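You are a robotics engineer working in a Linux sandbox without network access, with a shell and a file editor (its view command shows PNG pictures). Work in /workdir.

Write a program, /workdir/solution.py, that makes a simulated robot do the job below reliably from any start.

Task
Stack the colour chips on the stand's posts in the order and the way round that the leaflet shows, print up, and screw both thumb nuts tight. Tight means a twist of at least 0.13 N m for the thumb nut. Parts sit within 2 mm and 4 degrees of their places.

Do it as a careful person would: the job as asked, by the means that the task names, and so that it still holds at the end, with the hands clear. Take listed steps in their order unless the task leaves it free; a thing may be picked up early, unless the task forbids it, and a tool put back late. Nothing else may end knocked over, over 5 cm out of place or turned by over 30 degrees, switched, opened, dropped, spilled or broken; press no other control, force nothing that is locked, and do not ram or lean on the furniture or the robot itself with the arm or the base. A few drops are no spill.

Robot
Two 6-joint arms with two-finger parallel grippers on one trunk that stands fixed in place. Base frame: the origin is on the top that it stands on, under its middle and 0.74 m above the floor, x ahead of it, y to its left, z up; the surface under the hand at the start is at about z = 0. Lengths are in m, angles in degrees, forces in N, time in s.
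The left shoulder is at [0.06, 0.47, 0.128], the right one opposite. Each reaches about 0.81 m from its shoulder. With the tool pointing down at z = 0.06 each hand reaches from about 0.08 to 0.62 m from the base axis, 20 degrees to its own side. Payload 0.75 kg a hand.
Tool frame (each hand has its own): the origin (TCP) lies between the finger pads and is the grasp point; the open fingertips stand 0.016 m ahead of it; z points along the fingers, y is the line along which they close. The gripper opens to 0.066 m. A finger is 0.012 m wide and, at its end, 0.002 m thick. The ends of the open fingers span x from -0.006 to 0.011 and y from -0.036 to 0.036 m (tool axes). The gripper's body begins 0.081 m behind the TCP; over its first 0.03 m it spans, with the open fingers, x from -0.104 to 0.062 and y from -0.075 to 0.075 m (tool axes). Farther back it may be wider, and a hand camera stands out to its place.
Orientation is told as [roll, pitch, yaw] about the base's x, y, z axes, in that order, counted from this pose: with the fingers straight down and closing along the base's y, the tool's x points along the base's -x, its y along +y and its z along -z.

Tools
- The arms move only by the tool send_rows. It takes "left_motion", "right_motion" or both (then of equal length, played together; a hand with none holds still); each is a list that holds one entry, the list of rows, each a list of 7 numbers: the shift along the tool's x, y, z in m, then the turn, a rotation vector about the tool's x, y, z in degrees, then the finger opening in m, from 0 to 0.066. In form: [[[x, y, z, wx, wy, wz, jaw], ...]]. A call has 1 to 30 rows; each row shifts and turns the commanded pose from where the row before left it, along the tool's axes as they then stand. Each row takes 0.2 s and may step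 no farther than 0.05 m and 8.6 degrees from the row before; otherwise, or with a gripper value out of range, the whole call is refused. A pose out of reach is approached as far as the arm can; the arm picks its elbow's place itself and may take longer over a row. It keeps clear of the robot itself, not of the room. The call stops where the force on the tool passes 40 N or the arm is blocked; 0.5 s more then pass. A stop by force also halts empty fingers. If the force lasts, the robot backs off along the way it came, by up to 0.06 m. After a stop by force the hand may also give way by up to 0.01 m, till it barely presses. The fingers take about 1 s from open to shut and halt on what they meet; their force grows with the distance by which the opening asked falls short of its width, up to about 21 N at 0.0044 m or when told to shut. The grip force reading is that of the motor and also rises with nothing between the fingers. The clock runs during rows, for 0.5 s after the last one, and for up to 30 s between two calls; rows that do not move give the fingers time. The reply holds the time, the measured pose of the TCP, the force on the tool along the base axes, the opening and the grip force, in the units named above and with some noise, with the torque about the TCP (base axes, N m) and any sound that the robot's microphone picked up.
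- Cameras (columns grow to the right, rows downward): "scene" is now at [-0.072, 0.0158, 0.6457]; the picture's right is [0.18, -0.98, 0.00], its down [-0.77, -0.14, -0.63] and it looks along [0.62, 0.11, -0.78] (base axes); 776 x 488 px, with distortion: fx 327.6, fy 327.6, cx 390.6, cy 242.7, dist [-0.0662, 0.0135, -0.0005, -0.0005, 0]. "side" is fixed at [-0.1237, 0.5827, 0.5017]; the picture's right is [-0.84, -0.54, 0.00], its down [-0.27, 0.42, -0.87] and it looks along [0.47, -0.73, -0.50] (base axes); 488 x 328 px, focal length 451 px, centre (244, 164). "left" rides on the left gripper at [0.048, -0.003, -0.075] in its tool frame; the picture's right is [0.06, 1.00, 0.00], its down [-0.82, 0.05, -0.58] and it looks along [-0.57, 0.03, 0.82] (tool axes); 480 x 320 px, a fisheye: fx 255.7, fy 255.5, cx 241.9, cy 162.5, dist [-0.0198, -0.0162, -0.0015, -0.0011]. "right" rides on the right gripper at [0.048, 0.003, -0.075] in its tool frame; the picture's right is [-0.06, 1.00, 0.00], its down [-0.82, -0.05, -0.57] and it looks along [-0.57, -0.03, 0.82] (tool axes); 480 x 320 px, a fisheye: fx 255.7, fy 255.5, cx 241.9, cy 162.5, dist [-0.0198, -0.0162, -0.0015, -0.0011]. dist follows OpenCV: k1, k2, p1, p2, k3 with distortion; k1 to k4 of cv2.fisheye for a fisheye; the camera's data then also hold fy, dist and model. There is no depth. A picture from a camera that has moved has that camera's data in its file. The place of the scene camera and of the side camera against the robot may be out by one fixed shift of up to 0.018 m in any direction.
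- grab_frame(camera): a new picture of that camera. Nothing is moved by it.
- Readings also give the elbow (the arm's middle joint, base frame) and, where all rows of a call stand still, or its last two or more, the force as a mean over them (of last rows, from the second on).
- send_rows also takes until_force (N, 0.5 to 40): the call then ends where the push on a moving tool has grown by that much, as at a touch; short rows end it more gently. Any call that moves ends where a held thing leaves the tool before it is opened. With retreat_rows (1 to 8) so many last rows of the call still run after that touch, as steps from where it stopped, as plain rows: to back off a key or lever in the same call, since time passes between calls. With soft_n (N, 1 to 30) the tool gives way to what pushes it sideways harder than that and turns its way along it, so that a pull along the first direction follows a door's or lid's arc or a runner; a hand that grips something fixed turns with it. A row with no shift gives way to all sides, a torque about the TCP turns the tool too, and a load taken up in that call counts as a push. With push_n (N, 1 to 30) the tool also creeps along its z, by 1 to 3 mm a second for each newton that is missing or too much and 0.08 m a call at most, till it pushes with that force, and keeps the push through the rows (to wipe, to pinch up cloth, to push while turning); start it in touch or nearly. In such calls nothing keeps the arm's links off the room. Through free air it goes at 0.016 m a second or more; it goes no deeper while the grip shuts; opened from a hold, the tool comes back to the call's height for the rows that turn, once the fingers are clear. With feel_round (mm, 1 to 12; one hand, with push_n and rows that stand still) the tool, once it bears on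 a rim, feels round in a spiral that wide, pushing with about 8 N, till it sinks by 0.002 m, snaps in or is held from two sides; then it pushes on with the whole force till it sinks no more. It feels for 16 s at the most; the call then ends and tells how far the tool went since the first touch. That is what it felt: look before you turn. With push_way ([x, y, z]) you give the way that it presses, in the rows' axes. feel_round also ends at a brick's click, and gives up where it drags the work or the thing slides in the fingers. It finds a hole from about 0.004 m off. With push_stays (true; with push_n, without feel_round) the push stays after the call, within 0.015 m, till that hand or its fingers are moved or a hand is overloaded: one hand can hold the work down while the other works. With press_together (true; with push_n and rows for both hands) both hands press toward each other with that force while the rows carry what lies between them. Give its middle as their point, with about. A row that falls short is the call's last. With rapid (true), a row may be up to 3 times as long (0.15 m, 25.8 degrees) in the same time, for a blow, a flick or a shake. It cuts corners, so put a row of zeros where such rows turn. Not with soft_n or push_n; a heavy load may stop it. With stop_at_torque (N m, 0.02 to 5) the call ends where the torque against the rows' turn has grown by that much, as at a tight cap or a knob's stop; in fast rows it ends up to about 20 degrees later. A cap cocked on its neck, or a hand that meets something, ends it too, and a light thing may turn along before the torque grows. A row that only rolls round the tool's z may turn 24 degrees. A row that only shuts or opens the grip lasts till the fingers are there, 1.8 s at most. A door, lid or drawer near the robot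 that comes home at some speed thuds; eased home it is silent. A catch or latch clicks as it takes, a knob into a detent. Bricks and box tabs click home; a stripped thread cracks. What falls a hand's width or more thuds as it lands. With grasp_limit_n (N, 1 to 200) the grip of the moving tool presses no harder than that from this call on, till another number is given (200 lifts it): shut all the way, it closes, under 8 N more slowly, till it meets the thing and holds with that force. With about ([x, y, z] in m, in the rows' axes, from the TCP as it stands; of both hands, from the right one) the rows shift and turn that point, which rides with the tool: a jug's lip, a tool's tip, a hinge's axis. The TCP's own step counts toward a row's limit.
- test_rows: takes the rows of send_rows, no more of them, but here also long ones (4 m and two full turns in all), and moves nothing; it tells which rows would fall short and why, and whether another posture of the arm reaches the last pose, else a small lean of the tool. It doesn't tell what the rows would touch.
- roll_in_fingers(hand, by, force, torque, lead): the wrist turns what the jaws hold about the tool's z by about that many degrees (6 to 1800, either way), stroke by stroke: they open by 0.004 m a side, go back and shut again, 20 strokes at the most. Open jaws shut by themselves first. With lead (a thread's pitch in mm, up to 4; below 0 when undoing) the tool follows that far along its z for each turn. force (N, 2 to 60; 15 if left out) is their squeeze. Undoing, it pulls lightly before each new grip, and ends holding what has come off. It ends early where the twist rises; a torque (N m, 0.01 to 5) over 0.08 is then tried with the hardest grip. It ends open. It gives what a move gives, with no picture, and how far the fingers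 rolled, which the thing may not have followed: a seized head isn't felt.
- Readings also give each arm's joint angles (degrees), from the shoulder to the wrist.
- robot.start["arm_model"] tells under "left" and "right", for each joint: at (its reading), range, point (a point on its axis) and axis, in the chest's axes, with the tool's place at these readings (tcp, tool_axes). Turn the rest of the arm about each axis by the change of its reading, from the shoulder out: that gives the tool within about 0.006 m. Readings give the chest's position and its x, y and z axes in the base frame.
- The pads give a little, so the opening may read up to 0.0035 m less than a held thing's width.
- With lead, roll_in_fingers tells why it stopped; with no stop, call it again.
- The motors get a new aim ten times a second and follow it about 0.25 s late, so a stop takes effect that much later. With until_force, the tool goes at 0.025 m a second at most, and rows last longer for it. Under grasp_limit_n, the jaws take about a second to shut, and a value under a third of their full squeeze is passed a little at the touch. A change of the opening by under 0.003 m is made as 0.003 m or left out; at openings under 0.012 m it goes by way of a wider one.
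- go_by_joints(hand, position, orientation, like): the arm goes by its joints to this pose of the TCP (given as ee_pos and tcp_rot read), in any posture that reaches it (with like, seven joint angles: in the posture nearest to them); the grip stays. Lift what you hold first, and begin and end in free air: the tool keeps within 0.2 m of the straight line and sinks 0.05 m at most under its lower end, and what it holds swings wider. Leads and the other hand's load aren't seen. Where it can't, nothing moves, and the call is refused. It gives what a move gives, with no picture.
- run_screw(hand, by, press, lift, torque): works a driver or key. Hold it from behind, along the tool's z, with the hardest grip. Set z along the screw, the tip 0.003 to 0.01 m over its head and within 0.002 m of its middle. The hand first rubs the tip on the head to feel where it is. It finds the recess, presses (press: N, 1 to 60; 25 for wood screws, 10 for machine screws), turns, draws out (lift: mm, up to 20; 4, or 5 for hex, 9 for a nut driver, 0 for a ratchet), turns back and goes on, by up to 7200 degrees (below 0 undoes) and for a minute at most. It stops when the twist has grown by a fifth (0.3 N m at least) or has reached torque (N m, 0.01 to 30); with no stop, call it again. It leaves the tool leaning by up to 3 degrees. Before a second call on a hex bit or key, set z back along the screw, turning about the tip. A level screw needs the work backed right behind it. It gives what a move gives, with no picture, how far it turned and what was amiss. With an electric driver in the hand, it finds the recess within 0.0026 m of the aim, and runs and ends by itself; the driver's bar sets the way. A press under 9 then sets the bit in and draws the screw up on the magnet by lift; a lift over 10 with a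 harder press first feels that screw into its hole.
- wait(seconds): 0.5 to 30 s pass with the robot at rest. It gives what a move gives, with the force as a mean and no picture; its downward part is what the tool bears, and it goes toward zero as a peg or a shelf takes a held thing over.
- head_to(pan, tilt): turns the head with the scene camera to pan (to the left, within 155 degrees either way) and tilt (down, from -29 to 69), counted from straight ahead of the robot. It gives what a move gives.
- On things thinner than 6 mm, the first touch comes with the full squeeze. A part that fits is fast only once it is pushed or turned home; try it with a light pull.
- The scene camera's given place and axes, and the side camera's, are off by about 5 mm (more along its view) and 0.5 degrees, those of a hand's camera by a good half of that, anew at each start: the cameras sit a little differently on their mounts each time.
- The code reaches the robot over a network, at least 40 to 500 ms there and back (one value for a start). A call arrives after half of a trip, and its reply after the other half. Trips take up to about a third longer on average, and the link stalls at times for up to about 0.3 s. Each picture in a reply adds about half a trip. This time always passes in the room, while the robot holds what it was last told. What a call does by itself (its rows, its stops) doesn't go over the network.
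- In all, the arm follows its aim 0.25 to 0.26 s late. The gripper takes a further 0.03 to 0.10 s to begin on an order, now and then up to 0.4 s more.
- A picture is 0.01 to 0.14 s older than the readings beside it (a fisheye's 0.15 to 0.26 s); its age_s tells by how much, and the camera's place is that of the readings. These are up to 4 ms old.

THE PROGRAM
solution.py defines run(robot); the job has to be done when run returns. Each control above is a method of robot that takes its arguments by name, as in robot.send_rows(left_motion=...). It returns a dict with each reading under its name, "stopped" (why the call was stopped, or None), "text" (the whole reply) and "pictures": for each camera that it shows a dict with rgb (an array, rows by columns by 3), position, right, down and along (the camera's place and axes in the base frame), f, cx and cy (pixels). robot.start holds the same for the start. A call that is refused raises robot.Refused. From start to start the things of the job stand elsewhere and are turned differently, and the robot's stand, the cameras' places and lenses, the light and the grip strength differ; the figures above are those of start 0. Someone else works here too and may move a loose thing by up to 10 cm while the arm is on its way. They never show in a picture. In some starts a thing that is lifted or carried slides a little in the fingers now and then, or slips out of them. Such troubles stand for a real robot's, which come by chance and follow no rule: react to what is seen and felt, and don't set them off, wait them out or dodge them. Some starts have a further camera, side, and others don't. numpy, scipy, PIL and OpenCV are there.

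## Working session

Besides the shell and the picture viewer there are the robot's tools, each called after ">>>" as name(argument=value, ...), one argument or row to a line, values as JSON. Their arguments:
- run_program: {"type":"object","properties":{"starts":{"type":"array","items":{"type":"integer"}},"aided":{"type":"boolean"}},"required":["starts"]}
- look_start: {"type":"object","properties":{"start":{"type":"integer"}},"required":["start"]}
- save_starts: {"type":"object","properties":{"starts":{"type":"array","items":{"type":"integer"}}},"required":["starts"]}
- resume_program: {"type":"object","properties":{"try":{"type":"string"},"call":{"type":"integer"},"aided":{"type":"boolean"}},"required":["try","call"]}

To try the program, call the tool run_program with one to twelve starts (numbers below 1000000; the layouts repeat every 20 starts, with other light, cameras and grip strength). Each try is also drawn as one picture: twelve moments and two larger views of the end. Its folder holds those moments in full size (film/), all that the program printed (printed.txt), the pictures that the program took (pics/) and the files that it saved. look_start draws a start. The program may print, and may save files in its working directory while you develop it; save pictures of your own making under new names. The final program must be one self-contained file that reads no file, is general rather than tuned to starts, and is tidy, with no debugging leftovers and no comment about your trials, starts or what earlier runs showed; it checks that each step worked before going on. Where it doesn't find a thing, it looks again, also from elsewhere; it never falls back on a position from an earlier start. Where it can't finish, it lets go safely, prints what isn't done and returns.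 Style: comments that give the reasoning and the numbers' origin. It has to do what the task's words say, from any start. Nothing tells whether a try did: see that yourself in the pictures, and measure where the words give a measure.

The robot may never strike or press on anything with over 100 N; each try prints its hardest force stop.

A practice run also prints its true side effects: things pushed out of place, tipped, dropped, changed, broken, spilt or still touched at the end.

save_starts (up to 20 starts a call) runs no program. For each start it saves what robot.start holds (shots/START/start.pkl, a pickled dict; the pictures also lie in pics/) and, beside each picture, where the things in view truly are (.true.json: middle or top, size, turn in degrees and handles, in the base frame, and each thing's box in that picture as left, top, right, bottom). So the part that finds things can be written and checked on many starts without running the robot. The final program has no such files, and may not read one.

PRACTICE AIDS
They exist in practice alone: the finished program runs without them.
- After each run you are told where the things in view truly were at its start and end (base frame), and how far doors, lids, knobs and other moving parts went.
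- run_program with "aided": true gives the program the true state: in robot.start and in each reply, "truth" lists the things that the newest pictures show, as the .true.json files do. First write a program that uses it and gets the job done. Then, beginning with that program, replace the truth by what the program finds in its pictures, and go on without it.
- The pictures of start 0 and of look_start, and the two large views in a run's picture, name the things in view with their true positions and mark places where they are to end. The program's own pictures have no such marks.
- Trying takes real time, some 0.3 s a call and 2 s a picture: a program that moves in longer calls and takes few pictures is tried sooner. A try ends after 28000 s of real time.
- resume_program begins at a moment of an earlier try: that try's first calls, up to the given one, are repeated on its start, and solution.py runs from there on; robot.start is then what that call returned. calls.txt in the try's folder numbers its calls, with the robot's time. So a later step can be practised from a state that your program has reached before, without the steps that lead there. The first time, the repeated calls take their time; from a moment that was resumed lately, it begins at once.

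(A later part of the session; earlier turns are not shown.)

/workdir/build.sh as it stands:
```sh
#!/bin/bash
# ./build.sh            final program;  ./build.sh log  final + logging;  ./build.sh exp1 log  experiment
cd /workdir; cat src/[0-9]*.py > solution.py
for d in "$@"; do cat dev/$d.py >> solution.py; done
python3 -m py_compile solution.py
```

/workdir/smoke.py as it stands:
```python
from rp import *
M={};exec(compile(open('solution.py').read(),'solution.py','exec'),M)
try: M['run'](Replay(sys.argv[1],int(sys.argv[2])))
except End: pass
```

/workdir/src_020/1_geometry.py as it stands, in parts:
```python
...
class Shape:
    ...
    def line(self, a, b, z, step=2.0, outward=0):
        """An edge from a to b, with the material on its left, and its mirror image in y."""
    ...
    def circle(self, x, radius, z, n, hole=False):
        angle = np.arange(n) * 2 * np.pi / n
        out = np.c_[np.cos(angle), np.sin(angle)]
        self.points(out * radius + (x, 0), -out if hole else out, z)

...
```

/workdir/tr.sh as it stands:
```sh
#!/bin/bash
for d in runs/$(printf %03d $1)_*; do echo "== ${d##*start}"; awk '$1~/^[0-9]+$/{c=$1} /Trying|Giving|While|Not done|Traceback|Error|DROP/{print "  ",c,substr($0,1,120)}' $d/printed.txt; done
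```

```bash
cd /workdir; ./build.sh log; python3 smoke.py 20:1004 11 2>&1 | grep -v '^$' | head -4 | cut -c1-150; rm -rf src_022; cp -r src src_022; df -h /workdir | tail -1
```

```text
   0     0 SCENE_VIEWS
   4     7 STACK black
   4     7 CALIBRATE right
Traceback (most recent call last):
/dev/vda        252G  4.8G   77G   6% /
```

>>> run_program(
  starts=[1004,1100,1122,1143,1146,1168,1171,1192,1214,1236,1257,1279],
)

```text
start 1004: the program ran to its end; ended at 1282 s after 536 calls; force stops 0; side effects: none; picture: runs/022_start1004/film.png
truly, at the start (base frame, m): black chip middle [0.408, 0.131, 0.018], turned -90.0 degrees; brown chip middle [0.28, -0.167, 0.018], turned -90.0 degrees; red chip middle [0.408, -0.315, 0.018], turned -90.0 degrees; orange chip middle [0.28, 0.057, 0.018], turned -90.0 degrees; yellow chip middle [0.28, -0.315, 0.018], turned -90.0 degrees; green chip middle [0.408, 0.205, 0.018], turned -90.0 degrees; teal chip middle [0.28, 0.131, 0.018], turned -90.0 degrees; blue chip middle [0.408, -0.167, 0.018], turned -90.0 degrees; purple chip middle [0.28, -0.241, 0.018], turned -90.0 degrees; pink chip middle [0.28, 0.205, 0.018], turned -90.0 degrees; cover chip middle [0.408, 0.057, 0.018], turned -90.0 degrees; thumb nut middle [0.101, -0.1, 0.007], turned -141.0 degrees; thumb nut middle [0.195, -0.267, 0.01], turned -106.0 degrees; chip stand middle [0.332, -0.055, 0.041], turned -90.0 degrees; kit board middle [0.345, -0.055, 0.008], turned -90.0 degrees; colour chip leaflet middle [0.605, 0.007, 0.133], turned -88.0 degrees
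truly, at the end (base frame, m): black chip middle [0.332, -0.059, 0.032], turned -96.0 degrees; brown chip middle [0.331, -0.059, 0.035], turned -96.0 degrees; red chip middle [0.332, -0.058, 0.038], turned -95.0 degrees; orange chip middle [0.332, -0.058, 0.041], turned -96.0 degrees; yellow chip middle [0.332, -0.058, 0.044], turned -96.0 degrees; green chip middle [0.332, -0.059, 0.047], turned -96.0 degrees; teal chip middle [0.332, -0.059, 0.051], turned -96.0 degrees; blue chip middle [0.331, -0.058, 0.054], turned -95.0 degrees; purple chip middle [0.331, -0.059, 0.057], turned -96.0 degrees; pink chip middle [0.332, -0.058, 0.06], turned -96.0 degrees; cover chip middle [0.332, -0.059, 0.063], turned -96.0 degrees; thumb nut middle [0.368, -0.062, 0.072], turned -148.0 degrees; thumb nut middle [0.301, -0.055, 0.072], turned -124.0 degrees; teal t-shirt middle [0.447, 0.468, 0.044], its own corners (two of the hem, then the upper outer ends) [[0.353, 0.46, 0.004], [0.457, 0.487, 0.002], [0.366, 0.339, 0.012], [0.378, 0.528, 0.001]], the middle of its top edge [0.557, 0.436, 0.004], 12% lying open

start 1100: the program ran to its end; ended at 1001 s after 526 calls; force stops 0; side effects: none; picture: runs/022_start1100/film.png
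truly, at the start (base frame, m): black chip middle [0.408, 0.131, 0.018], turned -90.0 degrees; brown chip middle [0.28, -0.167, 0.018], turned -90.0 degrees; red chip middle [0.408, -0.315, 0.018], turned -90.0 degrees; orange chip middle [0.28, 0.057, 0.018], turned -90.0 degrees; yellow chip middle [0.28, -0.315, 0.018], turned -90.0 degrees; green chip middle [0.408, 0.205, 0.018], turned -90.0 degrees; teal chip middle [0.28, 0.131, 0.018], turned -90.0 degrees; blue chip middle [0.408, -0.167, 0.018], turned -90.0 degrees; purple chip middle [0.28, -0.241, 0.018], turned -90.0 degrees; pink chip middle [0.28, 0.205, 0.018], turned -90.0 degrees; cover chip middle [0.408, 0.057, 0.018], turned -90.0 degrees; thumb nut middle [0.156, -0.011, 0.007], turned -42.0 degrees; thumb nut middle [0.133, -0.103, 0.007], turned -28.0 degrees; chip stand middle [0.332, -0.055, 0.041], turned -90.0 degrees; kit board middle [0.345, -0.055, 0.008], turned -90.0 degrees; colour chip leaflet middle [0.6, -0.08, 0.133], turned -90.0 degrees
truly, at the end (base frame, m): black chip middle [0.334, -0.058, 0.032], turned -90.0 degrees; brown chip middle [0.334, -0.057, 0.035], turned -90.0 degrees; red chip middle [0.335, -0.057, 0.038], turned -90.0 degrees; orange chip middle [0.335, -0.057, 0.041], turned -90.0 degrees; yellow chip middle [0.335, -0.058, 0.044], turned -90.0 degrees; green chip middle [0.335, -0.058, 0.047], turned -90.0 degrees; teal chip middle [0.334, -0.058, 0.051], turned -90.0 degrees; blue chip middle [0.334, -0.057, 0.054], turned -90.0 degrees; purple chip middle [0.334, -0.058, 0.057], turned -90.0 degrees; pink chip middle [0.334, -0.057, 0.06], turned -90.0 degrees; cover chip middle [0.334, -0.058, 0.063], turned -90.0 degrees; thumb nut middle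 [0.371, -0.058, 0.072], turned -49.0 degrees; thumb nut middle [0.303, -0.058, 0.072], turned -35.0 degrees; teal t-shirt middle [0.447, 0.468, 0.044], its own corners (two of the hem, then the upper outer ends) [[0.353, 0.459, 0.004], [0.457, 0.487, 0.002], [0.366, 0.339, 0.012], [0.378, 0.527, 0.001]], the middle of its top edge [0.557, 0.435, 0.004], 12% lying open; chip stand middle [0.33, -0.058, 0.041], turned -90.0 degrees

start 1122: the program ran to its end; ended at 1015 s after 507 calls; force stops 0; side effects: none; picture: runs/022_start1122/film.png
truly, at the start (base frame, m): black chip middle [0.408, 0.081, 0.018], turned -90.0 degrees; brown chip middle [0.28, -0.217, 0.018], turned -90.0 degrees; red chip middle [0.408, -0.365, 0.018], turned -90.0 degrees; orange chip middle [0.28, 0.007, 0.018], turned -90.0 degrees; yellow chip middle [0.28, -0.365, 0.018], turned -90.0 degrees; green chip middle [0.408, 0.155, 0.018], turned -90.0 degrees; teal chip middle [0.28, 0.081, 0.018], turned -90.0 degrees; blue chip middle [0.408, -0.217, 0.018], turned -90.0 degrees; purple chip middle [0.28, -0.291, 0.018], turned -90.0 degrees; pink chip middle [0.28, 0.155, 0.018], turned -90.0 degrees; cover chip middle [0.408, 0.007, 0.018], turned -90.0 degrees; thumb nut middle [0.154, -0.076, 0.007], turned 104.0 degrees; thumb nut middle [0.15, -0.14, 0.007], turned 59.0 degrees; chip stand middle [0.332, -0.105, 0.041], turned -90.0 degrees; kit board middle [0.345, -0.105, 0.008], turned -90.0 degrees; colour chip leaflet middle [0.609, -0.094, 0.133], turned -92.0 degrees
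truly, at the end (base frame, m): black chip middle [0.334, -0.104, 0.032], turned -90.0 degrees; brown chip middle [0.334, -0.105, 0.035], turned -91.0 degrees; red chip middle [0.334, -0.104, 0.038], turned -90.0 degrees; orange chip middle [0.334, -0.104, 0.041], turned -90.0 degrees; yellow chip middle [0.335, -0.104, 0.044], turned -90.0 degrees; green chip middle [0.334, -0.105, 0.047], turned -90.0 degrees; teal chip middle [0.334, -0.105, 0.051], turned -90.0 degrees; blue chip middle [0.334, -0.105, 0.054], turned -90.0 degrees; purple chip middle [0.334, -0.105, 0.057], turned -90.0 degrees; pink chip middle [0.334, -0.105, 0.06], turned -90.0 degrees; cover chip middle [0.334, -0.105, 0.063], turned -89.0 degrees; thumb nut middle [0.303, -0.105, 0.072], turned 101.0 degrees; thumb nut middle [0.371, -0.105, 0.072], turned 56.0 degrees; teal t-shirt middle [0.447, 0.418, 0.044], its own corners (two of the hem, then the upper outer ends) [[0.353, 0.41, 0.004], [0.457, 0.437, 0.002], [0.366, 0.289, 0.012], [0.378, 0.478, 0.001]], the middle of its top edge [0.557, 0.386, 0.004], 12% lying open; chip stand middle [0.33, -0.105, 0.041], turned -90.0 degrees; kit board middle [0.345, -0.104, 0.008], turned -90.0 degrees

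start 1143: the program ran to its end; ended at 1088 s after 525 calls; force stops 0; side effects: none; picture: runs/022_start1143/film.png
truly, at the start (base frame, m): black chip middle [0.408, 0.131, 0.018], turned -90.0 degrees; brown chip middle [0.28, -0.167, 0.018], turned -90.0 degrees; red chip middle [0.408, -0.315, 0.018], turned -90.0 degrees; orange chip middle [0.28, 0.057, 0.018], turned -90.0 degrees; yellow chip middle [0.28, -0.315, 0.018], turned -90.0 degrees; green chip middle [0.408, 0.205, 0.018], turned -90.0 degrees; teal chip middle [0.28, 0.131, 0.018], turned -90.0 degrees; blue chip middle [0.408, -0.167, 0.018], turned -90.0 degrees; purple chip middle [0.28, -0.241, 0.018], turned -90.0 degrees; pink chip middle [0.28, 0.205, 0.018], turned -90.0 degrees; cover chip middle [0.408, 0.057, 0.018], turned -90.0 degrees; thumb nut middle [0.144, -0.054, 0.007], turned -68.0 degrees; thumb nut middle [0.14, -0.109, 0.007], turned -94.0 degrees; chip stand middle [0.332, -0.055, 0.041], turned -90.0 degrees; kit board middle [0.345, -0.055, 0.008], turned -90.0 degrees; colour chip leaflet middle [0.618, -0.034, 0.133], turned -90.0 degrees
truly, at the end (base frame, m): black chip middle [0.335, -0.053, 0.032], turned -96.0 degrees; brown chip middle [0.335, -0.053, 0.035], turned -96.0 degrees; red chip middle [0.335, -0.053, 0.038], turned -96.0 degrees; orange chip middle [0.335, -0.053, 0.041], turned -96.0 degrees; yellow chip middle [0.335, -0.054, 0.044], turned -96.0 degrees; green chip middle [0.335, -0.053, 0.047], turned -96.0 degrees; teal chip middle [0.335, -0.053, 0.051], turned -96.0 degrees; blue chip middle [0.335, -0.053, 0.054], turned -96.0 degrees; purple chip middle [0.335, -0.053, 0.057], turned -96.0 degrees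; pink chip middle [0.334, -0.053, 0.06], turned -96.0 degrees; cover chip middle [0.335, -0.054, 0.063], turned -96.0 degrees; thumb nut middle [0.371, -0.057, 0.072], turned -85.0 degrees; thumb nut middle [0.304, -0.051, 0.072], turned -118.0 degrees; teal t-shirt middle [0.447, 0.468, 0.044], its own corners (two of the hem, then the upper outer ends) [[0.353, 0.459, 0.004], [0.457, 0.487, 0.002], [0.366, 0.339, 0.012], [0.378, 0.527, 0.001]], the middle of its top edge [0.557, 0.435, 0.004], 12% lying open; chip stand middle [0.331, -0.053, 0.041], turned -96.0 degrees

start 1146: the program ran to its end; ended at 884 s after 473 calls; force stops 0; side effects: none; picture: runs/022_start1146/film.png
truly, at the start (base frame, m): black chip middle [0.408, 0.031, 0.018], turned -90.0 degrees; brown chip middle [0.28, -0.267, 0.018], turned -90.0 degrees; red chip middle [0.408, -0.415, 0.018], turned -90.0 degrees; orange chip middle [0.28, -0.043, 0.018], turned -90.0 degrees; yellow chip middle [0.28, -0.415, 0.018], turned -90.0 degrees; green chip middle [0.408, 0.105, 0.018], turned -90.0 degrees; teal chip middle [0.28, 0.031, 0.018], turned -90.0 degrees; blue chip middle [0.408, -0.267, 0.018], turned -90.0 degrees; purple chip middle [0.28, -0.341, 0.018], turned -90.0 degrees; pink chip middle [0.28, 0.105, 0.018], turned -90.0 degrees; cover chip middle [0.408, -0.043, 0.018], turned -90.0 degrees; thumb nut middle [0.16, -0.249, 0.007], turned -60.0 degrees; thumb nut middle [0.213, -0.176, 0.015], turned 58.0 degrees; chip stand middle [0.332, -0.155, 0.041], turned -90.0 degrees; kit board middle [0.345, -0.155, 0.008], turned -90.0 degrees; colour chip leaflet middle [0.621, -0.146, 0.133], turned -90.0 degrees
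truly, at the end (base frame, m): black chip middle [0.335, -0.154, 0.032], turned -93.0 degrees; brown chip middle [0.335, -0.154, 0.035], turned -92.0 degrees; red chip middle [0.335, -0.155, 0.038], turned -93.0 degrees; orange chip middle [0.335, -0.155, 0.041], turned -93.0 degrees; yellow chip middle [0.335, -0.155, 0.044], turned -93.0 degrees; green chip middle [0.335, -0.154, 0.047], turned -93.0 degrees; teal chip middle [0.334, -0.154, 0.051], turned -93.0 degrees; blue chip middle [0.335, -0.154, 0.054], turned -93.0 degrees; purple chip middle [0.335, -0.155, 0.057], turned -92.0 degrees; pink chip middle [0.335, -0.155, 0.06], turned -92.0 degrees; cover chip middle [0.335, -0.156, 0.063], turned -92.0 degrees; thumb nut middle [0.304, -0.154, 0.072], turned -71.0 degrees; thumb nut middle [0.372, -0.156, 0.072], turned 38.0 degrees; teal t-shirt middle [0.447, 0.368, 0.044], its own corners (two of the hem, then the upper outer ends) [[0.353, 0.359, 0.004], [0.457, 0.387, 0.002], [0.366, 0.239, 0.012], [0.378, 0.427, 0.001]], the middle of its top edge [0.557, 0.335, 0.004], 12% lying open; chip stand middle [0.331, -0.155, 0.041], turned -92.0 degrees; kit board middle [0.345, -0.154, 0.008], turned -90.0 degrees

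start 1168: the program ran to its end; ended at 1063 s after 545 calls; force stops 0; side effects: none; picture: runs/022_start1168/film.png
truly, at the start (base frame, m): black chip middle [0.408, 0.131, 0.018], turned -90.0 degrees; brown chip middle [0.28, -0.167, 0.018], turned -90.0 degrees; red chip middle [0.408, -0.315, 0.018], turned -90.0 degrees; orange chip middle [0.28, 0.057, 0.018], turned -90.0 degrees; yellow chip middle [0.28, -0.315, 0.018], turned -90.0 degrees; green chip middle [0.408, 0.205, 0.018], turned -90.0 degrees; teal chip middle [0.28, 0.131, 0.018], turned -90.0 degrees; blue chip middle [0.408, -0.167, 0.018], turned -90.0 degrees; purple chip middle [0.28, -0.241, 0.018], turned -90.0 degrees; pink chip middle [0.28, 0.205, 0.018], turned -90.0 degrees; cover chip middle [0.408, 0.057, 0.018], turned -90.0 degrees; thumb nut middle [0.112, -0.021, 0.007], turned 48.0 degrees; thumb nut middle [0.146, -0.11, 0.007], turned -44.0 degrees; chip stand middle [0.332, -0.055, 0.041], turned -90.0 degrees; kit board middle [0.345, -0.055, 0.008], turned -90.0 degrees; colour chip leaflet middle [0.607, -0.021, 0.133], turned -89.0 degrees
truly, at the end (base frame, m): black chip middle [0.333, -0.058, 0.032], turned -90.0 degrees; brown chip middle [0.334, -0.058, 0.035], turned -90.0 degrees; red chip middle [0.334, -0.058, 0.038], turned -90.0 degrees; orange chip middle [0.333, -0.058, 0.041], turned -90.0 degrees; yellow chip middle [0.334, -0.057, 0.044], turned -91.0 degrees; green chip middle [0.334, -0.057, 0.047], turned -90.0 degrees; teal chip middle [0.334, -0.057, 0.051], turned -90.0 degrees; blue chip middle [0.333, -0.057, 0.054], turned -90.0 degrees; purple chip middle [0.333, -0.058, 0.057], turned -90.0 degrees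; pink chip middle [0.334, -0.058, 0.06], turned -90.0 degrees; cover chip middle [0.334, -0.058, 0.063], turned -90.0 degrees; thumb nut middle [0.303, -0.058, 0.072], turned 38.0 degrees; thumb nut middle [0.371, -0.057, 0.072], turned -56.0 degrees; teal t-shirt middle [0.447, 0.468, 0.044], its own corners (two of the hem, then the upper outer ends) [[0.353, 0.46, 0.004], [0.457, 0.487, 0.002], [0.366, 0.339, 0.012], [0.378, 0.528, 0.001]], the middle of its top edge [0.557, 0.436, 0.004], 12% lying open; chip stand middle [0.33, -0.057, 0.041], turned -90.0 degrees

start 1171: the program ran to its end; ended at 989 s after 476 calls; force stops 0; side effects: none; picture: runs/022_start1171/film.png
truly, at the start (base frame, m): black chip middle [0.408, 0.031, 0.018], turned -90.0 degrees; brown chip middle [0.28, -0.267, 0.018], turned -90.0 degrees; red chip middle [0.408, -0.415, 0.018], turned -90.0 degrees; orange chip middle [0.28, -0.043, 0.018], turned -90.0 degrees; yellow chip middle [0.28, -0.415, 0.018], turned -90.0 degrees; green chip middle [0.408, 0.105, 0.018], turned -90.0 degrees; teal chip middle [0.28, 0.031, 0.018], turned -90.0 degrees; blue chip middle [0.408, -0.267, 0.018], turned -90.0 degrees; purple chip middle [0.28, -0.341, 0.018], turned -90.0 degrees; pink chip middle [0.28, 0.105, 0.018], turned -90.0 degrees; cover chip middle [0.408, -0.043, 0.018], turned -90.0 degrees; thumb nut middle [0.159, -0.198, 0.007], turned 160.0 degrees; thumb nut middle [0.092, -0.21, 0.007], turned 21.0 degrees; chip stand middle [0.332, -0.155, 0.041], turned -90.0 degrees; kit board middle [0.345, -0.155, 0.008], turned -90.0 degrees; colour chip leaflet middle [0.614, -0.156, 0.133], turned -91.0 degrees
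truly, at the end (base frame, m): black chip middle [0.33, -0.154, 0.032], turned -91.0 degrees; brown chip middle [0.33, -0.155, 0.035], turned -91.0 degrees; red chip middle [0.331, -0.155, 0.038], turned -91.0 degrees; orange chip middle [0.331, -0.154, 0.041], turned -91.0 degrees; yellow chip middle [0.331, -0.154, 0.044], turned -91.0 degrees; green chip middle [0.33, -0.154, 0.047], turned -91.0 degrees; teal chip middle [0.33, -0.154, 0.051], turned -91.0 degrees; blue chip middle [0.33, -0.154, 0.054], turned -91.0 degrees; purple chip middle [0.33, -0.155, 0.057], turned -91.0 degrees; pink chip middle [0.33, -0.154, 0.06], turned -90.0 degrees; cover chip middle [0.33, -0.155, 0.063], turned -91.0 degrees; thumb nut middle [0.367, -0.155, 0.072], turned 158.0 degrees; thumb nut middle [0.299, -0.154, 0.072], turned 5.0 degrees; teal t-shirt middle [0.447, 0.368, 0.044], its own corners (two of the hem, then the upper outer ends) [[0.353, 0.36, 0.004], [0.457, 0.387, 0.002], [0.366, 0.239, 0.012], [0.378, 0.428, 0.001]], the middle of its top edge [0.557, 0.336, 0.004], 12% lying open; chip stand middle [0.326, -0.154, 0.041], turned -91.0 degrees; kit board middle [0.345, -0.154, 0.008], turned -90.0 degrees

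start 1192: the program ran to its end; ended at 968 s after 492 calls; force stops 0; side effects: none; picture: runs/022_start1192/film.png
truly, at the start (base frame, m): black chip middle [0.408, 0.031, 0.018], turned -90.0 degrees; brown chip middle [0.28, -0.267, 0.018], turned -90.0 degrees; red chip middle [0.408, -0.415, 0.018], turned -90.0 degrees; orange chip middle [0.28, -0.043, 0.018], turned -90.0 degrees; yellow chip middle [0.28, -0.415, 0.018], turned -90.0 degrees; green chip middle [0.408, 0.105, 0.018], turned -90.0 degrees; teal chip middle [0.28, 0.031, 0.018], turned -90.0 degrees; blue chip middle [0.408, -0.267, 0.018], turned -90.0 degrees; purple chip middle [0.28, -0.341, 0.018], turned -90.0 degrees; pink chip middle [0.28, 0.105, 0.018], turned -90.0 degrees; cover chip middle [0.408, -0.043, 0.018], turned -90.0 degrees; thumb nut middle [0.12, -0.132, 0.007], turned -122.0 degrees; thumb nut middle [0.174, -0.139, 0.007], turned 133.0 degrees; chip stand middle [0.332, -0.155, 0.041], turned -90.0 degrees; kit board middle [0.345, -0.155, 0.008], turned -90.0 degrees; colour chip leaflet middle [0.613, -0.15, 0.133], turned -91.0 degrees
truly, at the end (base frame, m): black chip middle [0.335, -0.153, 0.032], turned -92.0 degrees; brown chip middle [0.337, -0.153, 0.035], turned -92.0 degrees; red chip middle [0.337, -0.153, 0.038], turned -92.0 degrees; orange chip middle [0.335, -0.153, 0.041], turned -92.0 degrees; yellow chip middle [0.336, -0.153, 0.044], turned -92.0 degrees; green chip middle [0.335, -0.153, 0.047], turned -92.0 degrees; teal chip middle [0.336, -0.154, 0.051], turned -92.0 degrees; blue chip middle [0.337, -0.153, 0.054], turned -92.0 degrees; purple chip middle [0.336, -0.153, 0.057], turned -92.0 degrees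; pink chip middle [0.336, -0.153, 0.06], turned -92.0 degrees; cover chip middle [0.336, -0.154, 0.063], turned -92.0 degrees; thumb nut middle [0.305, -0.152, 0.072], turned -132.0 degrees; thumb nut middle [0.373, -0.154, 0.072], turned 62.0 degrees; teal t-shirt middle [0.447, 0.368, 0.044], its own corners (two of the hem, then the upper outer ends) [[0.353, 0.359, 0.004], [0.457, 0.387, 0.002], [0.366, 0.239, 0.012], [0.378, 0.427, 0.001]], the middle of its top edge [0.557, 0.335, 0.004], 12% lying open; chip stand middle [0.332, -0.153, 0.041], turned -92.0 degrees; kit board middle [0.346, -0.154, 0.008], turned -90.0 degrees

start 1214: the program ran to its end; ended at 1096 s after 490 calls; force stops 0; side effects: none; picture: runs/022_start1214/film.png
truly, at the start (base frame, m): black chip middle [0.408, 0.031, 0.018], turned -90.0 degrees; brown chip middle [0.28, -0.267, 0.018], turned -90.0 degrees; red chip middle [0.408, -0.415, 0.018], turned -90.0 degrees; orange chip middle [0.28, -0.043, 0.018], turned -90.0 degrees; yellow chip middle [0.28, -0.415, 0.018], turned -90.0 degrees; green chip middle [0.408, 0.105, 0.018], turned -90.0 degrees; teal chip middle [0.28, 0.031, 0.018], turned -90.0 degrees; blue chip middle [0.408, -0.267, 0.018], turned -90.0 degrees; purple chip middle [0.28, -0.341, 0.018], turned -90.0 degrees; pink chip middle [0.28, 0.105, 0.018], turned -90.0 degrees; cover chip middle [0.408, -0.043, 0.018], turned -90.0 degrees; thumb nut middle [0.122, -0.165, 0.007], turned 72.0 degrees; thumb nut middle [0.156, -0.091, 0.007], turned 82.0 degrees; chip stand middle [0.332, -0.155, 0.041], turned -90.0 degrees; kit board middle [0.345, -0.155, 0.008], turned -90.0 degrees; colour chip leaflet middle [0.602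, -0.176, 0.133], turned -90.0 degrees
truly, at the end (base frame, m): black chip middle [0.337, -0.155, 0.032], turned -92.0 degrees; brown chip middle [0.337, -0.156, 0.035], turned -92.0 degrees; red chip middle [0.336, -0.155, 0.038], turned -93.0 degrees; orange chip middle [0.336, -0.156, 0.041], turned -92.0 degrees; yellow chip middle [0.337, -0.155, 0.044], turned -92.0 degrees; green chip middle [0.336, -0.156, 0.047], turned -92.0 degrees; teal chip middle [0.336, -0.156, 0.051], turned -93.0 degrees; blue chip middle [0.337, -0.156, 0.054], turned -92.0 degrees; purple chip middle [0.337, -0.156, 0.057], turned -92.0 degrees; pink chip middle [0.336, -0.156, 0.06], turned -92.0 degrees; cover chip middle [0.337, -0.156, 0.063], turned -92.0 degrees; thumb nut middle [0.306, -0.154, 0.072], turned 66.0 degrees; thumb nut middle [0.374, -0.157, 0.072], turned 65.0 degrees; teal t-shirt middle [0.447, 0.368, 0.044], its own corners (two of the hem, then the upper outer ends) [[0.353, 0.359, 0.004], [0.457, 0.387, 0.002], [0.366, 0.239, 0.012], [0.378, 0.427, 0.001]], the middle of its top edge [0.557, 0.335, 0.004], 12% lying open; chip stand middle [0.333, -0.155, 0.041], turned -92.0 degrees; kit board middle [0.345, -0.154, 0.008], turned -90.0 degrees

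start 1236: the program ran to its end; ended at 1066 s after 558 calls; force stops 0; side effects: none; picture: runs/022_start1236/film.png
truly, at the start (base frame, m): black chip middle [0.408, 0.131, 0.018], turned -90.0 degrees; brown chip middle [0.28, -0.167, 0.018], turned -90.0 degrees; red chip middle [0.408, -0.315, 0.018], turned -90.0 degrees; orange chip middle [0.28, 0.057, 0.018], turned -90.0 degrees; yellow chip middle [0.28, -0.315, 0.018], turned -90.0 degrees; green chip middle [0.408, 0.205, 0.018], turned -90.0 degrees; teal chip middle [0.28, 0.131, 0.018], turned -90.0 degrees; blue chip middle [0.408, -0.167, 0.018], turned -90.0 degrees; purple chip middle [0.28, -0.241, 0.018], turned -90.0 degrees; pink chip middle [0.28, 0.205, 0.018], turned -90.0 degrees; cover chip middle [0.408, 0.057, 0.018], turned -90.0 degrees; thumb nut middle [0.111, -0.141, 0.007], turned -131.0 degrees; thumb nut middle [0.167, -0.04, 0.007], turned -46.0 degrees; chip stand middle [0.332, -0.055, 0.041], turned -90.0 degrees; kit board middle [0.345, -0.055, 0.008], turned -90.0 degrees; teal t-shirt middle [0.447, 0.468, 0.044], its own corners (two of the hem, then the upper outer ends) [[0.353, 0.46, 0.004], [0.457, 0.487, 0.002], [0.366, 0.339, 0.012], [0.378, 0.528, 0.001]], the middle of its top edge [0.557, 0.436, 0.004], 12% lying open
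truly, at the end (base frame, m): black chip middle [0.335, -0.056, 0.032], turned -90.0 degrees; brown chip middle [0.336, -0.055, 0.035], turned -91.0 degrees; red chip middle [0.335, -0.056, 0.038], turned -90.0 degrees; orange chip middle [0.336, -0.056, 0.041], turned -90.0 degrees; yellow chip middle [0.335, -0.056, 0.044], turned -90.0 degrees; green chip middle [0.335, -0.056, 0.047], turned -90.0 degrees; teal chip middle [0.336, -0.056, 0.051], turned -91.0 degrees; blue chip middle [0.335, -0.056, 0.054], turned -90.0 degrees; purple chip middle [0.336, -0.056, 0.057], turned -90.0 degrees; pink chip middle [0.335, -0.056, 0.06], turned -90.0 degrees; cover chip middle [0.336, -0.057, 0.063], turned -90.0 degrees; thumb nut middle [0.305, -0.056, 0.072], turned -145.0 degrees; thumb nut middle [0.373, -0.056, 0.072], turned -49.0 degrees; teal t-shirt middle [0.447, 0.468, 0.044], its own corners (two of the hem, then the upper outer ends) [[0.353, 0.46, 0.004], [0.457, 0.487, 0.002], [0.366, 0.339, 0.012], [0.378, 0.528, 0.001]], the middle of its top edge [0.557, 0.436, 0.004], 12% lying open; chip stand middle [0.332, -0.056, 0.041], turned -90.0 degrees

start 1257: the program ran to its end; ended at 1036 s after 526 calls; force stops 0; side effects: none; picture: runs/022_start1257/film.png
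truly, at the start (base frame, m): black chip middle [0.408, 0.131, 0.018], turned -90.0 degrees; brown chip middle [0.28, -0.167, 0.018], turned -90.0 degrees; red chip middle [0.408, -0.315, 0.018], turned -90.0 degrees; orange chip middle [0.28, 0.057, 0.018], turned -90.0 degrees; yellow chip middle [0.28, -0.315, 0.018], turned -90.0 degrees; green chip middle [0.408, 0.205, 0.018], turned -90.0 degrees; teal chip middle [0.28, 0.131, 0.018], turned -90.0 degrees; blue chip middle [0.408, -0.167, 0.018], turned -90.0 degrees; purple chip middle [0.28, -0.241, 0.018], turned -90.0 degrees; pink chip middle [0.28, 0.205, 0.018], turned -90.0 degrees; cover chip middle [0.408, 0.057, 0.018], turned -90.0 degrees; thumb nut middle [0.206, -0.047, 0.015], turned -61.0 degrees; thumb nut middle [0.093, -0.152, 0.007], turned 111.0 degrees; chip stand middle [0.332, -0.055, 0.041], turned -90.0 degrees; kit board middle [0.345, -0.055, 0.008], turned -90.0 degrees; colour chip leaflet middle [0.618, -0.01, 0.133], turned -90.0 degrees
truly, at the end (base frame, m): black chip middle [0.332, -0.057, 0.032], turned -90.0 degrees; brown chip middle [0.332, -0.057, 0.035], turned -90.0 degrees; red chip middle [0.332, -0.057, 0.038], turned -91.0 degrees; orange chip middle [0.332, -0.057, 0.041], turned -91.0 degrees; yellow chip middle [0.332, -0.057, 0.044], turned -91.0 degrees; green chip middle [0.333, -0.057, 0.047], turned -91.0 degrees; teal chip middle [0.333, -0.058, 0.051], turned -91.0 degrees; blue chip middle [0.332, -0.057, 0.054], turned -91.0 degrees; purple chip middle [0.332, -0.058, 0.057], turned -91.0 degrees; pink chip middle [0.332, -0.057, 0.06], turned -90.0 degrees; cover chip middle [0.333, -0.057, 0.063], turned -90.0 degrees; thumb nut middle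 [0.369, -0.057, 0.072], turned -83.0 degrees; thumb nut middle [0.301, -0.056, 0.072], turned 91.0 degrees; teal t-shirt middle [0.447, 0.468, 0.044], its own corners (two of the hem, then the upper outer ends) [[0.353, 0.459, 0.004], [0.457, 0.487, 0.002], [0.366, 0.339, 0.012], [0.378, 0.527, 0.001]], the middle of its top edge [0.557, 0.435, 0.004], 12% lying open; chip stand middle [0.328, -0.057, 0.041], turned -91.0 degrees

start 1279: the program ran to its end; ended at 1028 s after 485 calls; force stops 0; side effects: none; picture: runs/022_start1279/film.png
truly, at the start (base frame, m): black chip middle [0.408, 0.031, 0.018], turned -90.0 degrees; brown chip middle [0.28, -0.267, 0.018], turned -90.0 degrees; red chip middle [0.408, -0.415, 0.018], turned -90.0 degrees; orange chip middle [0.28, -0.043, 0.018], turned -90.0 degrees; yellow chip middle [0.28, -0.415, 0.018], turned -90.0 degrees; green chip middle [0.408, 0.105, 0.018], turned -90.0 degrees; teal chip middle [0.28, 0.031, 0.018], turned -90.0 degrees; blue chip middle [0.408, -0.267, 0.018], turned -90.0 degrees; purple chip middle [0.28, -0.341, 0.018], turned -90.0 degrees; pink chip middle [0.28, 0.105, 0.018], turned -90.0 degrees; cover chip middle [0.408, -0.043, 0.018], turned -90.0 degrees; thumb nut middle [0.207, -0.216, 0.015], turned -109.0 degrees; thumb nut middle [0.148, -0.201, 0.007], turned 78.0 degrees; chip stand middle [0.332, -0.155, 0.041], turned -90.0 degrees; kit board middle [0.345, -0.155, 0.008], turned -90.0 degrees; colour chip leaflet middle [0.618, -0.125, 0.133], turned -90.0 degrees
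truly, at the end (base frame, m): black chip middle [0.331, -0.159, 0.032], turned -93.0 degrees; brown chip middle [0.331, -0.159, 0.035], turned -93.0 degrees; red chip middle [0.331, -0.16, 0.038], turned -93.0 degrees; orange chip middle [0.331, -0.16, 0.041], turned -93.0 degrees; yellow chip middle [0.331, -0.16, 0.044], turned -93.0 degrees; green chip middle [0.331, -0.16, 0.047], turned -93.0 degrees; teal chip middle [0.331, -0.16, 0.051], turned -93.0 degrees; blue chip middle [0.331, -0.16, 0.054], turned -93.0 degrees; purple chip middle [0.331, -0.161, 0.057], turned -93.0 degrees; pink chip middle [0.331, -0.16, 0.06], turned -93.0 degrees; cover chip middle [0.331, -0.161, 0.063], turned -93.0 degrees; thumb nut middle [0.368, -0.162, 0.072], turned -114.0 degrees; thumb nut middle [0.3, -0.158, 0.072], turned 66.0 degrees; teal t-shirt middle [0.447, 0.368, 0.044], its own corners (two of the hem, then the upper outer ends) [[0.353, 0.36, 0.004], [0.457, 0.387, 0.002], [0.366, 0.239, 0.012], [0.378, 0.428, 0.001]], the middle of its top edge [0.557, 0.336, 0.004], 12% lying open; chip stand middle [0.327, -0.16, 0.041], turned -93.0 degrees; kit board middle [0.345, -0.154, 0.008], turned -90.0 degrees
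```

```bash
cd /workdir; ./tr.sh 22 | cut -c1-110; cat > tq.sh <<'E'
#!/bin/bash
for d in runs/$(printf %03d $1)_*; do echo -n "${d##*start}: "; awk '$3=="roll"{a=b;b=c;c=e;e=$8;o=$6;m=$10} $3=="tight"{printf "%s %s [%s %s %s %s] Mz %s op %s | ",$4,$6,a,b,c,e,m,o}' $d/printed.txt; echo; done
E
chmod +x tq.sh; ./tq.sh 22; grep -c Traceback runs/022_*/printed.txt | tr '\n' ' ' | sed 's/runs.022_start//g; s/.printed.txt//g'
```

```text
== 1004
== 1100
== 1122
   317 Trying again: the nut is no longer where it was
== 1143
== 1146
   384 Trying again: the nut is no longer where it was
== 1168
== 1171
== 1192
== 1214
== 1236
   357 Trying again: the right hand: stopped in row 6 (right hand): the held thing left the tool; the commande
== 1257
== 1279
1004: True 17 [0.088 0.237 0.253 0.316] Mz 0.31 op 0.0249 | True 25 [0.196 0.148 0.056 0.298] Mz 0.31 op 0.0244 | 
1100: True 41 [0.181 0.228 0.254 0.291] Mz 0.34 op 0.0245 | True 19 [0.218 0.249 0.287 0.291] Mz 0.34 op 0.0245 | 
1122: True 14 [0.220 0.218 0.242 0.294] Mz 0.3 op 0.0245 | True 23 [0.252 0.249 0.218 0.299] Mz 0.34 op 0.0245 | 
1143: True 28 [0.110 0.094 0.244 0.329] Mz 0.35 op 0.0244 | True 22 [0.179 0.145 0.085 0.314] Mz 0.28 op 0.0244 | 
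1146: True 31 [0.088 0.243 0.249 0.305] Mz 0.34 op 0.0246 | True 5 [0.229 0.247 0.255 0.302] Mz 0.32 op 0.0246 | 
1168: True 2 [0.222 0.211 0.259 0.293] Mz 0.35 op 0.0248 | True 24 [0.274 0.277 0.254 0.327] Mz 0.35 op 0.0245 | 
1171: True 22 [0.277 0.277 0.289 0.315] Mz 0.31 op 0.0243 | True 10 [0.210 0.175 0.228 0.297] Mz 0.33 op 0.0243 | 
1192: True 4 [0.286 0.284 0.278 0.323] Mz 0.33 op 0.0244 | True 74 [0.264 0.278 0.261 0.302] Mz 0.35 op 0.0244 | 
1214: True 18 [0.209 0.202 0.248 0.293] Mz 0.29 op 0.0245 | True 13 [0.254 0.211 0.257 0.302] Mz 0.31 op 0.0245 | 
1236: True 6 [0.219 0.265 0.274 0.294] Mz 0.33 op 0.0248 | True 16 [0.108 0.174 0.262 0.305] Mz 0.32 op 0.0245 | 
1257: True 31 [0.095 0.286 0.282 0.310] Mz 0.36 op 0.0246 | True 18 [0.255 0.265 0.277 0.305] Mz 0.35 op 0.0246 | 
1279: True 15 [0.250 0.252 0.267 0.296] Mz 0.31 op 0.0243 | True 11 [0.257 0.235 0.263 0.321] Mz 0.36 op 0.0245 | 
1004:0 1100:0 1122:0 1143:0 1146:0 1168:0 1171:0 1192:0 1214:0 1236:0 1257:0 1279:0 
```

```bash
cd /workdir; cat > t50.py <<'E'
import glob,sys,numpy as np,cv2
ds=sorted(glob.glob('runs/%03d_*'%int(sys.argv[1])))
W,H=480,260;im=np.full((H*((len(ds)+3)//4),W*4,3),255,np.uint8)
for k,d in enumerate(ds):
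    o=np.array([k%4*W,k//4*H]);P=lambda a,t:tuple((o+(W-20+a*3.6,H-20-t*600)).astype(int))
    for t in (0,.1,.2,.3): cv2.line(im,P(-120,t),P(0,t),(210,210,210))
    for a in range(-120,1,20): cv2.line(im,P(a,0),P(a,.36),(210,210,210))
    cur=[];n=0;cv2.putText(im,d.split('start')[1],tuple(o+(40,25)),0,.6,(0,0,0),1)
    for l in open(d+'/printed.txt'):
        w=l.split()
        if len(w)<3: continue
        if w[2]=='TIGHTEN': cur=[]
        if w[2]=='roll' and w[4]=='0': cur.append((float(w[11]),float(w[7])))
        if w[2]=='tight' and w[3]=='True':
            pts=[P(a-cur[-1][0],t) for a,t in cur if a-cur[-1][0]>-125];c=((200,0,0),(0,0,220))[n%2];n+=1
            for p,q in zip(pts,pts[1:]): cv2.line(im,p,q,c,1,cv2.LINE_AA);cv2.circle(im,q,2,c,-1)
cv2.imwrite('v/s.png',im)
E
python3 t50.py 22
```

```text
(no output)
```

View /workdir/v/s.png

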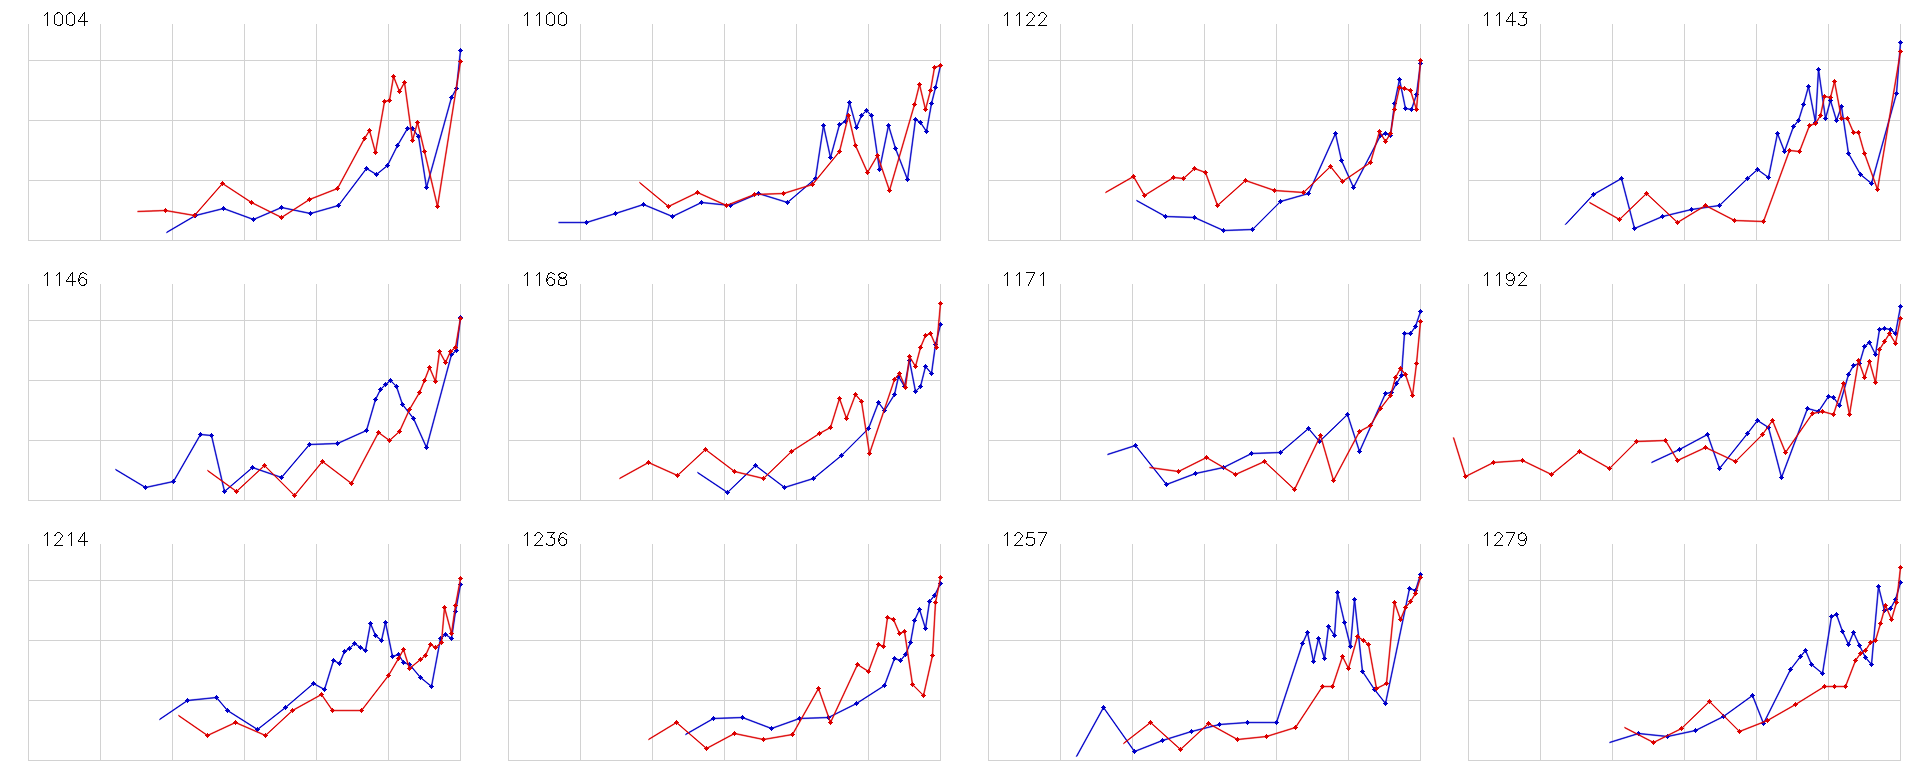

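```bash
cd /workdir && ls src && wc -l src/*.py && cat build.sh && grep -n "^def \|^class \|    def " src/5_job.py
```

```text
1_geometry.py
2_view.py
3_find.py
4_arm.py
5_job.py
  237 src/1_geometry.py
  200 src/2_view.py
  306 src/3_find.py
  356 src/4_arm.py
  656 src/5_job.py
 1755 total
#!/bin/bash
# ./build.sh            final program;  ./build.sh log  final + logging;  ./build.sh exp1 log  experiment
cd /workdir; cat src/[0-9]*.py > solution.py
for d in "$@"; do cat dev/$d.py >> solution.py; done
python3 -m py_compile solution.py
12:def tops_under(thing, X, margin=0.0):
22:def lift_needed(tool, width, jaw, things):
38:def lifted(T, grip, lift):
43:def chip_grips(T, things, kinds):
57:def nut_grip(lean=0.0, x=PAD_X):
72:class Job:
75:    def __init__(self, robot):
91:    def others(self, *but):
100:    def scene_views(self):
115:    def survey(self):
117:        def missing():
138:    def calibrate(self, arm):
154:    def look(self, arm):
162:    def see(self, arm, thing):
177:    def lose(self, thing):
181:    def check_stand(self, arm, tool):
196:    def park(self, arm):
202:    def get_ready(self, arm):
211:    def travel(self, arm, goal, jaw=None):
216:    def home_in(self, arm, target, place, height, within):
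219:        def goal():
231:    def take(self, arm, thing, grip):
260:    def let_go(self, arm):
266:    def set_down(self, arm, place):
278:    def plan_carry(self, chip, start, goal, kinds=ALL_GRIPS, ignored=()):
286:    def look_over(self, T):
296:    def study_chip(self, chip):
307:    def is_stacked(self, arm, chip):
324:    def fetch_chip(self, chip, goal):
334:    def lying_at(self, place, *but):
339:    def pass_on(self, chip, goal):
341:        def stop_for(thing, taken=None):
357:    def thread(self, arm, chip):
369:    def stack(self, chip):
392:    def has_room(self, arm, tool, nut=None):
395:    def ground_at(self, T):
399:    def find_nut(self, arm):
413:    def study_nut(self, arm, nut):
428:    def fetch_nut(self, arm):
443:    def spare_place(self, arm, nut, grips, tilt=0.0):
452:    def plan_stand_up(self, arm, nut):
476:    def seat_nut(self, arm, number):
494:    def nut_height(self, number):
498:    def regrip_nut(self, arm, number, back, x, within):
517:    def turn_nut(self, arm, number, angle, **options):
528:    def run_down(self, arm, number):
538:    def tighten(self, arm, number, angle):
556:    def fasten(self, number):
582:    def put_away(self, arm):
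598:    def persist(self, step, *arguments):
615:    def take_stock(self):
627:    def do(self):
634:    def leave(self):
642:    def undone(self):
648:def run(robot):
```

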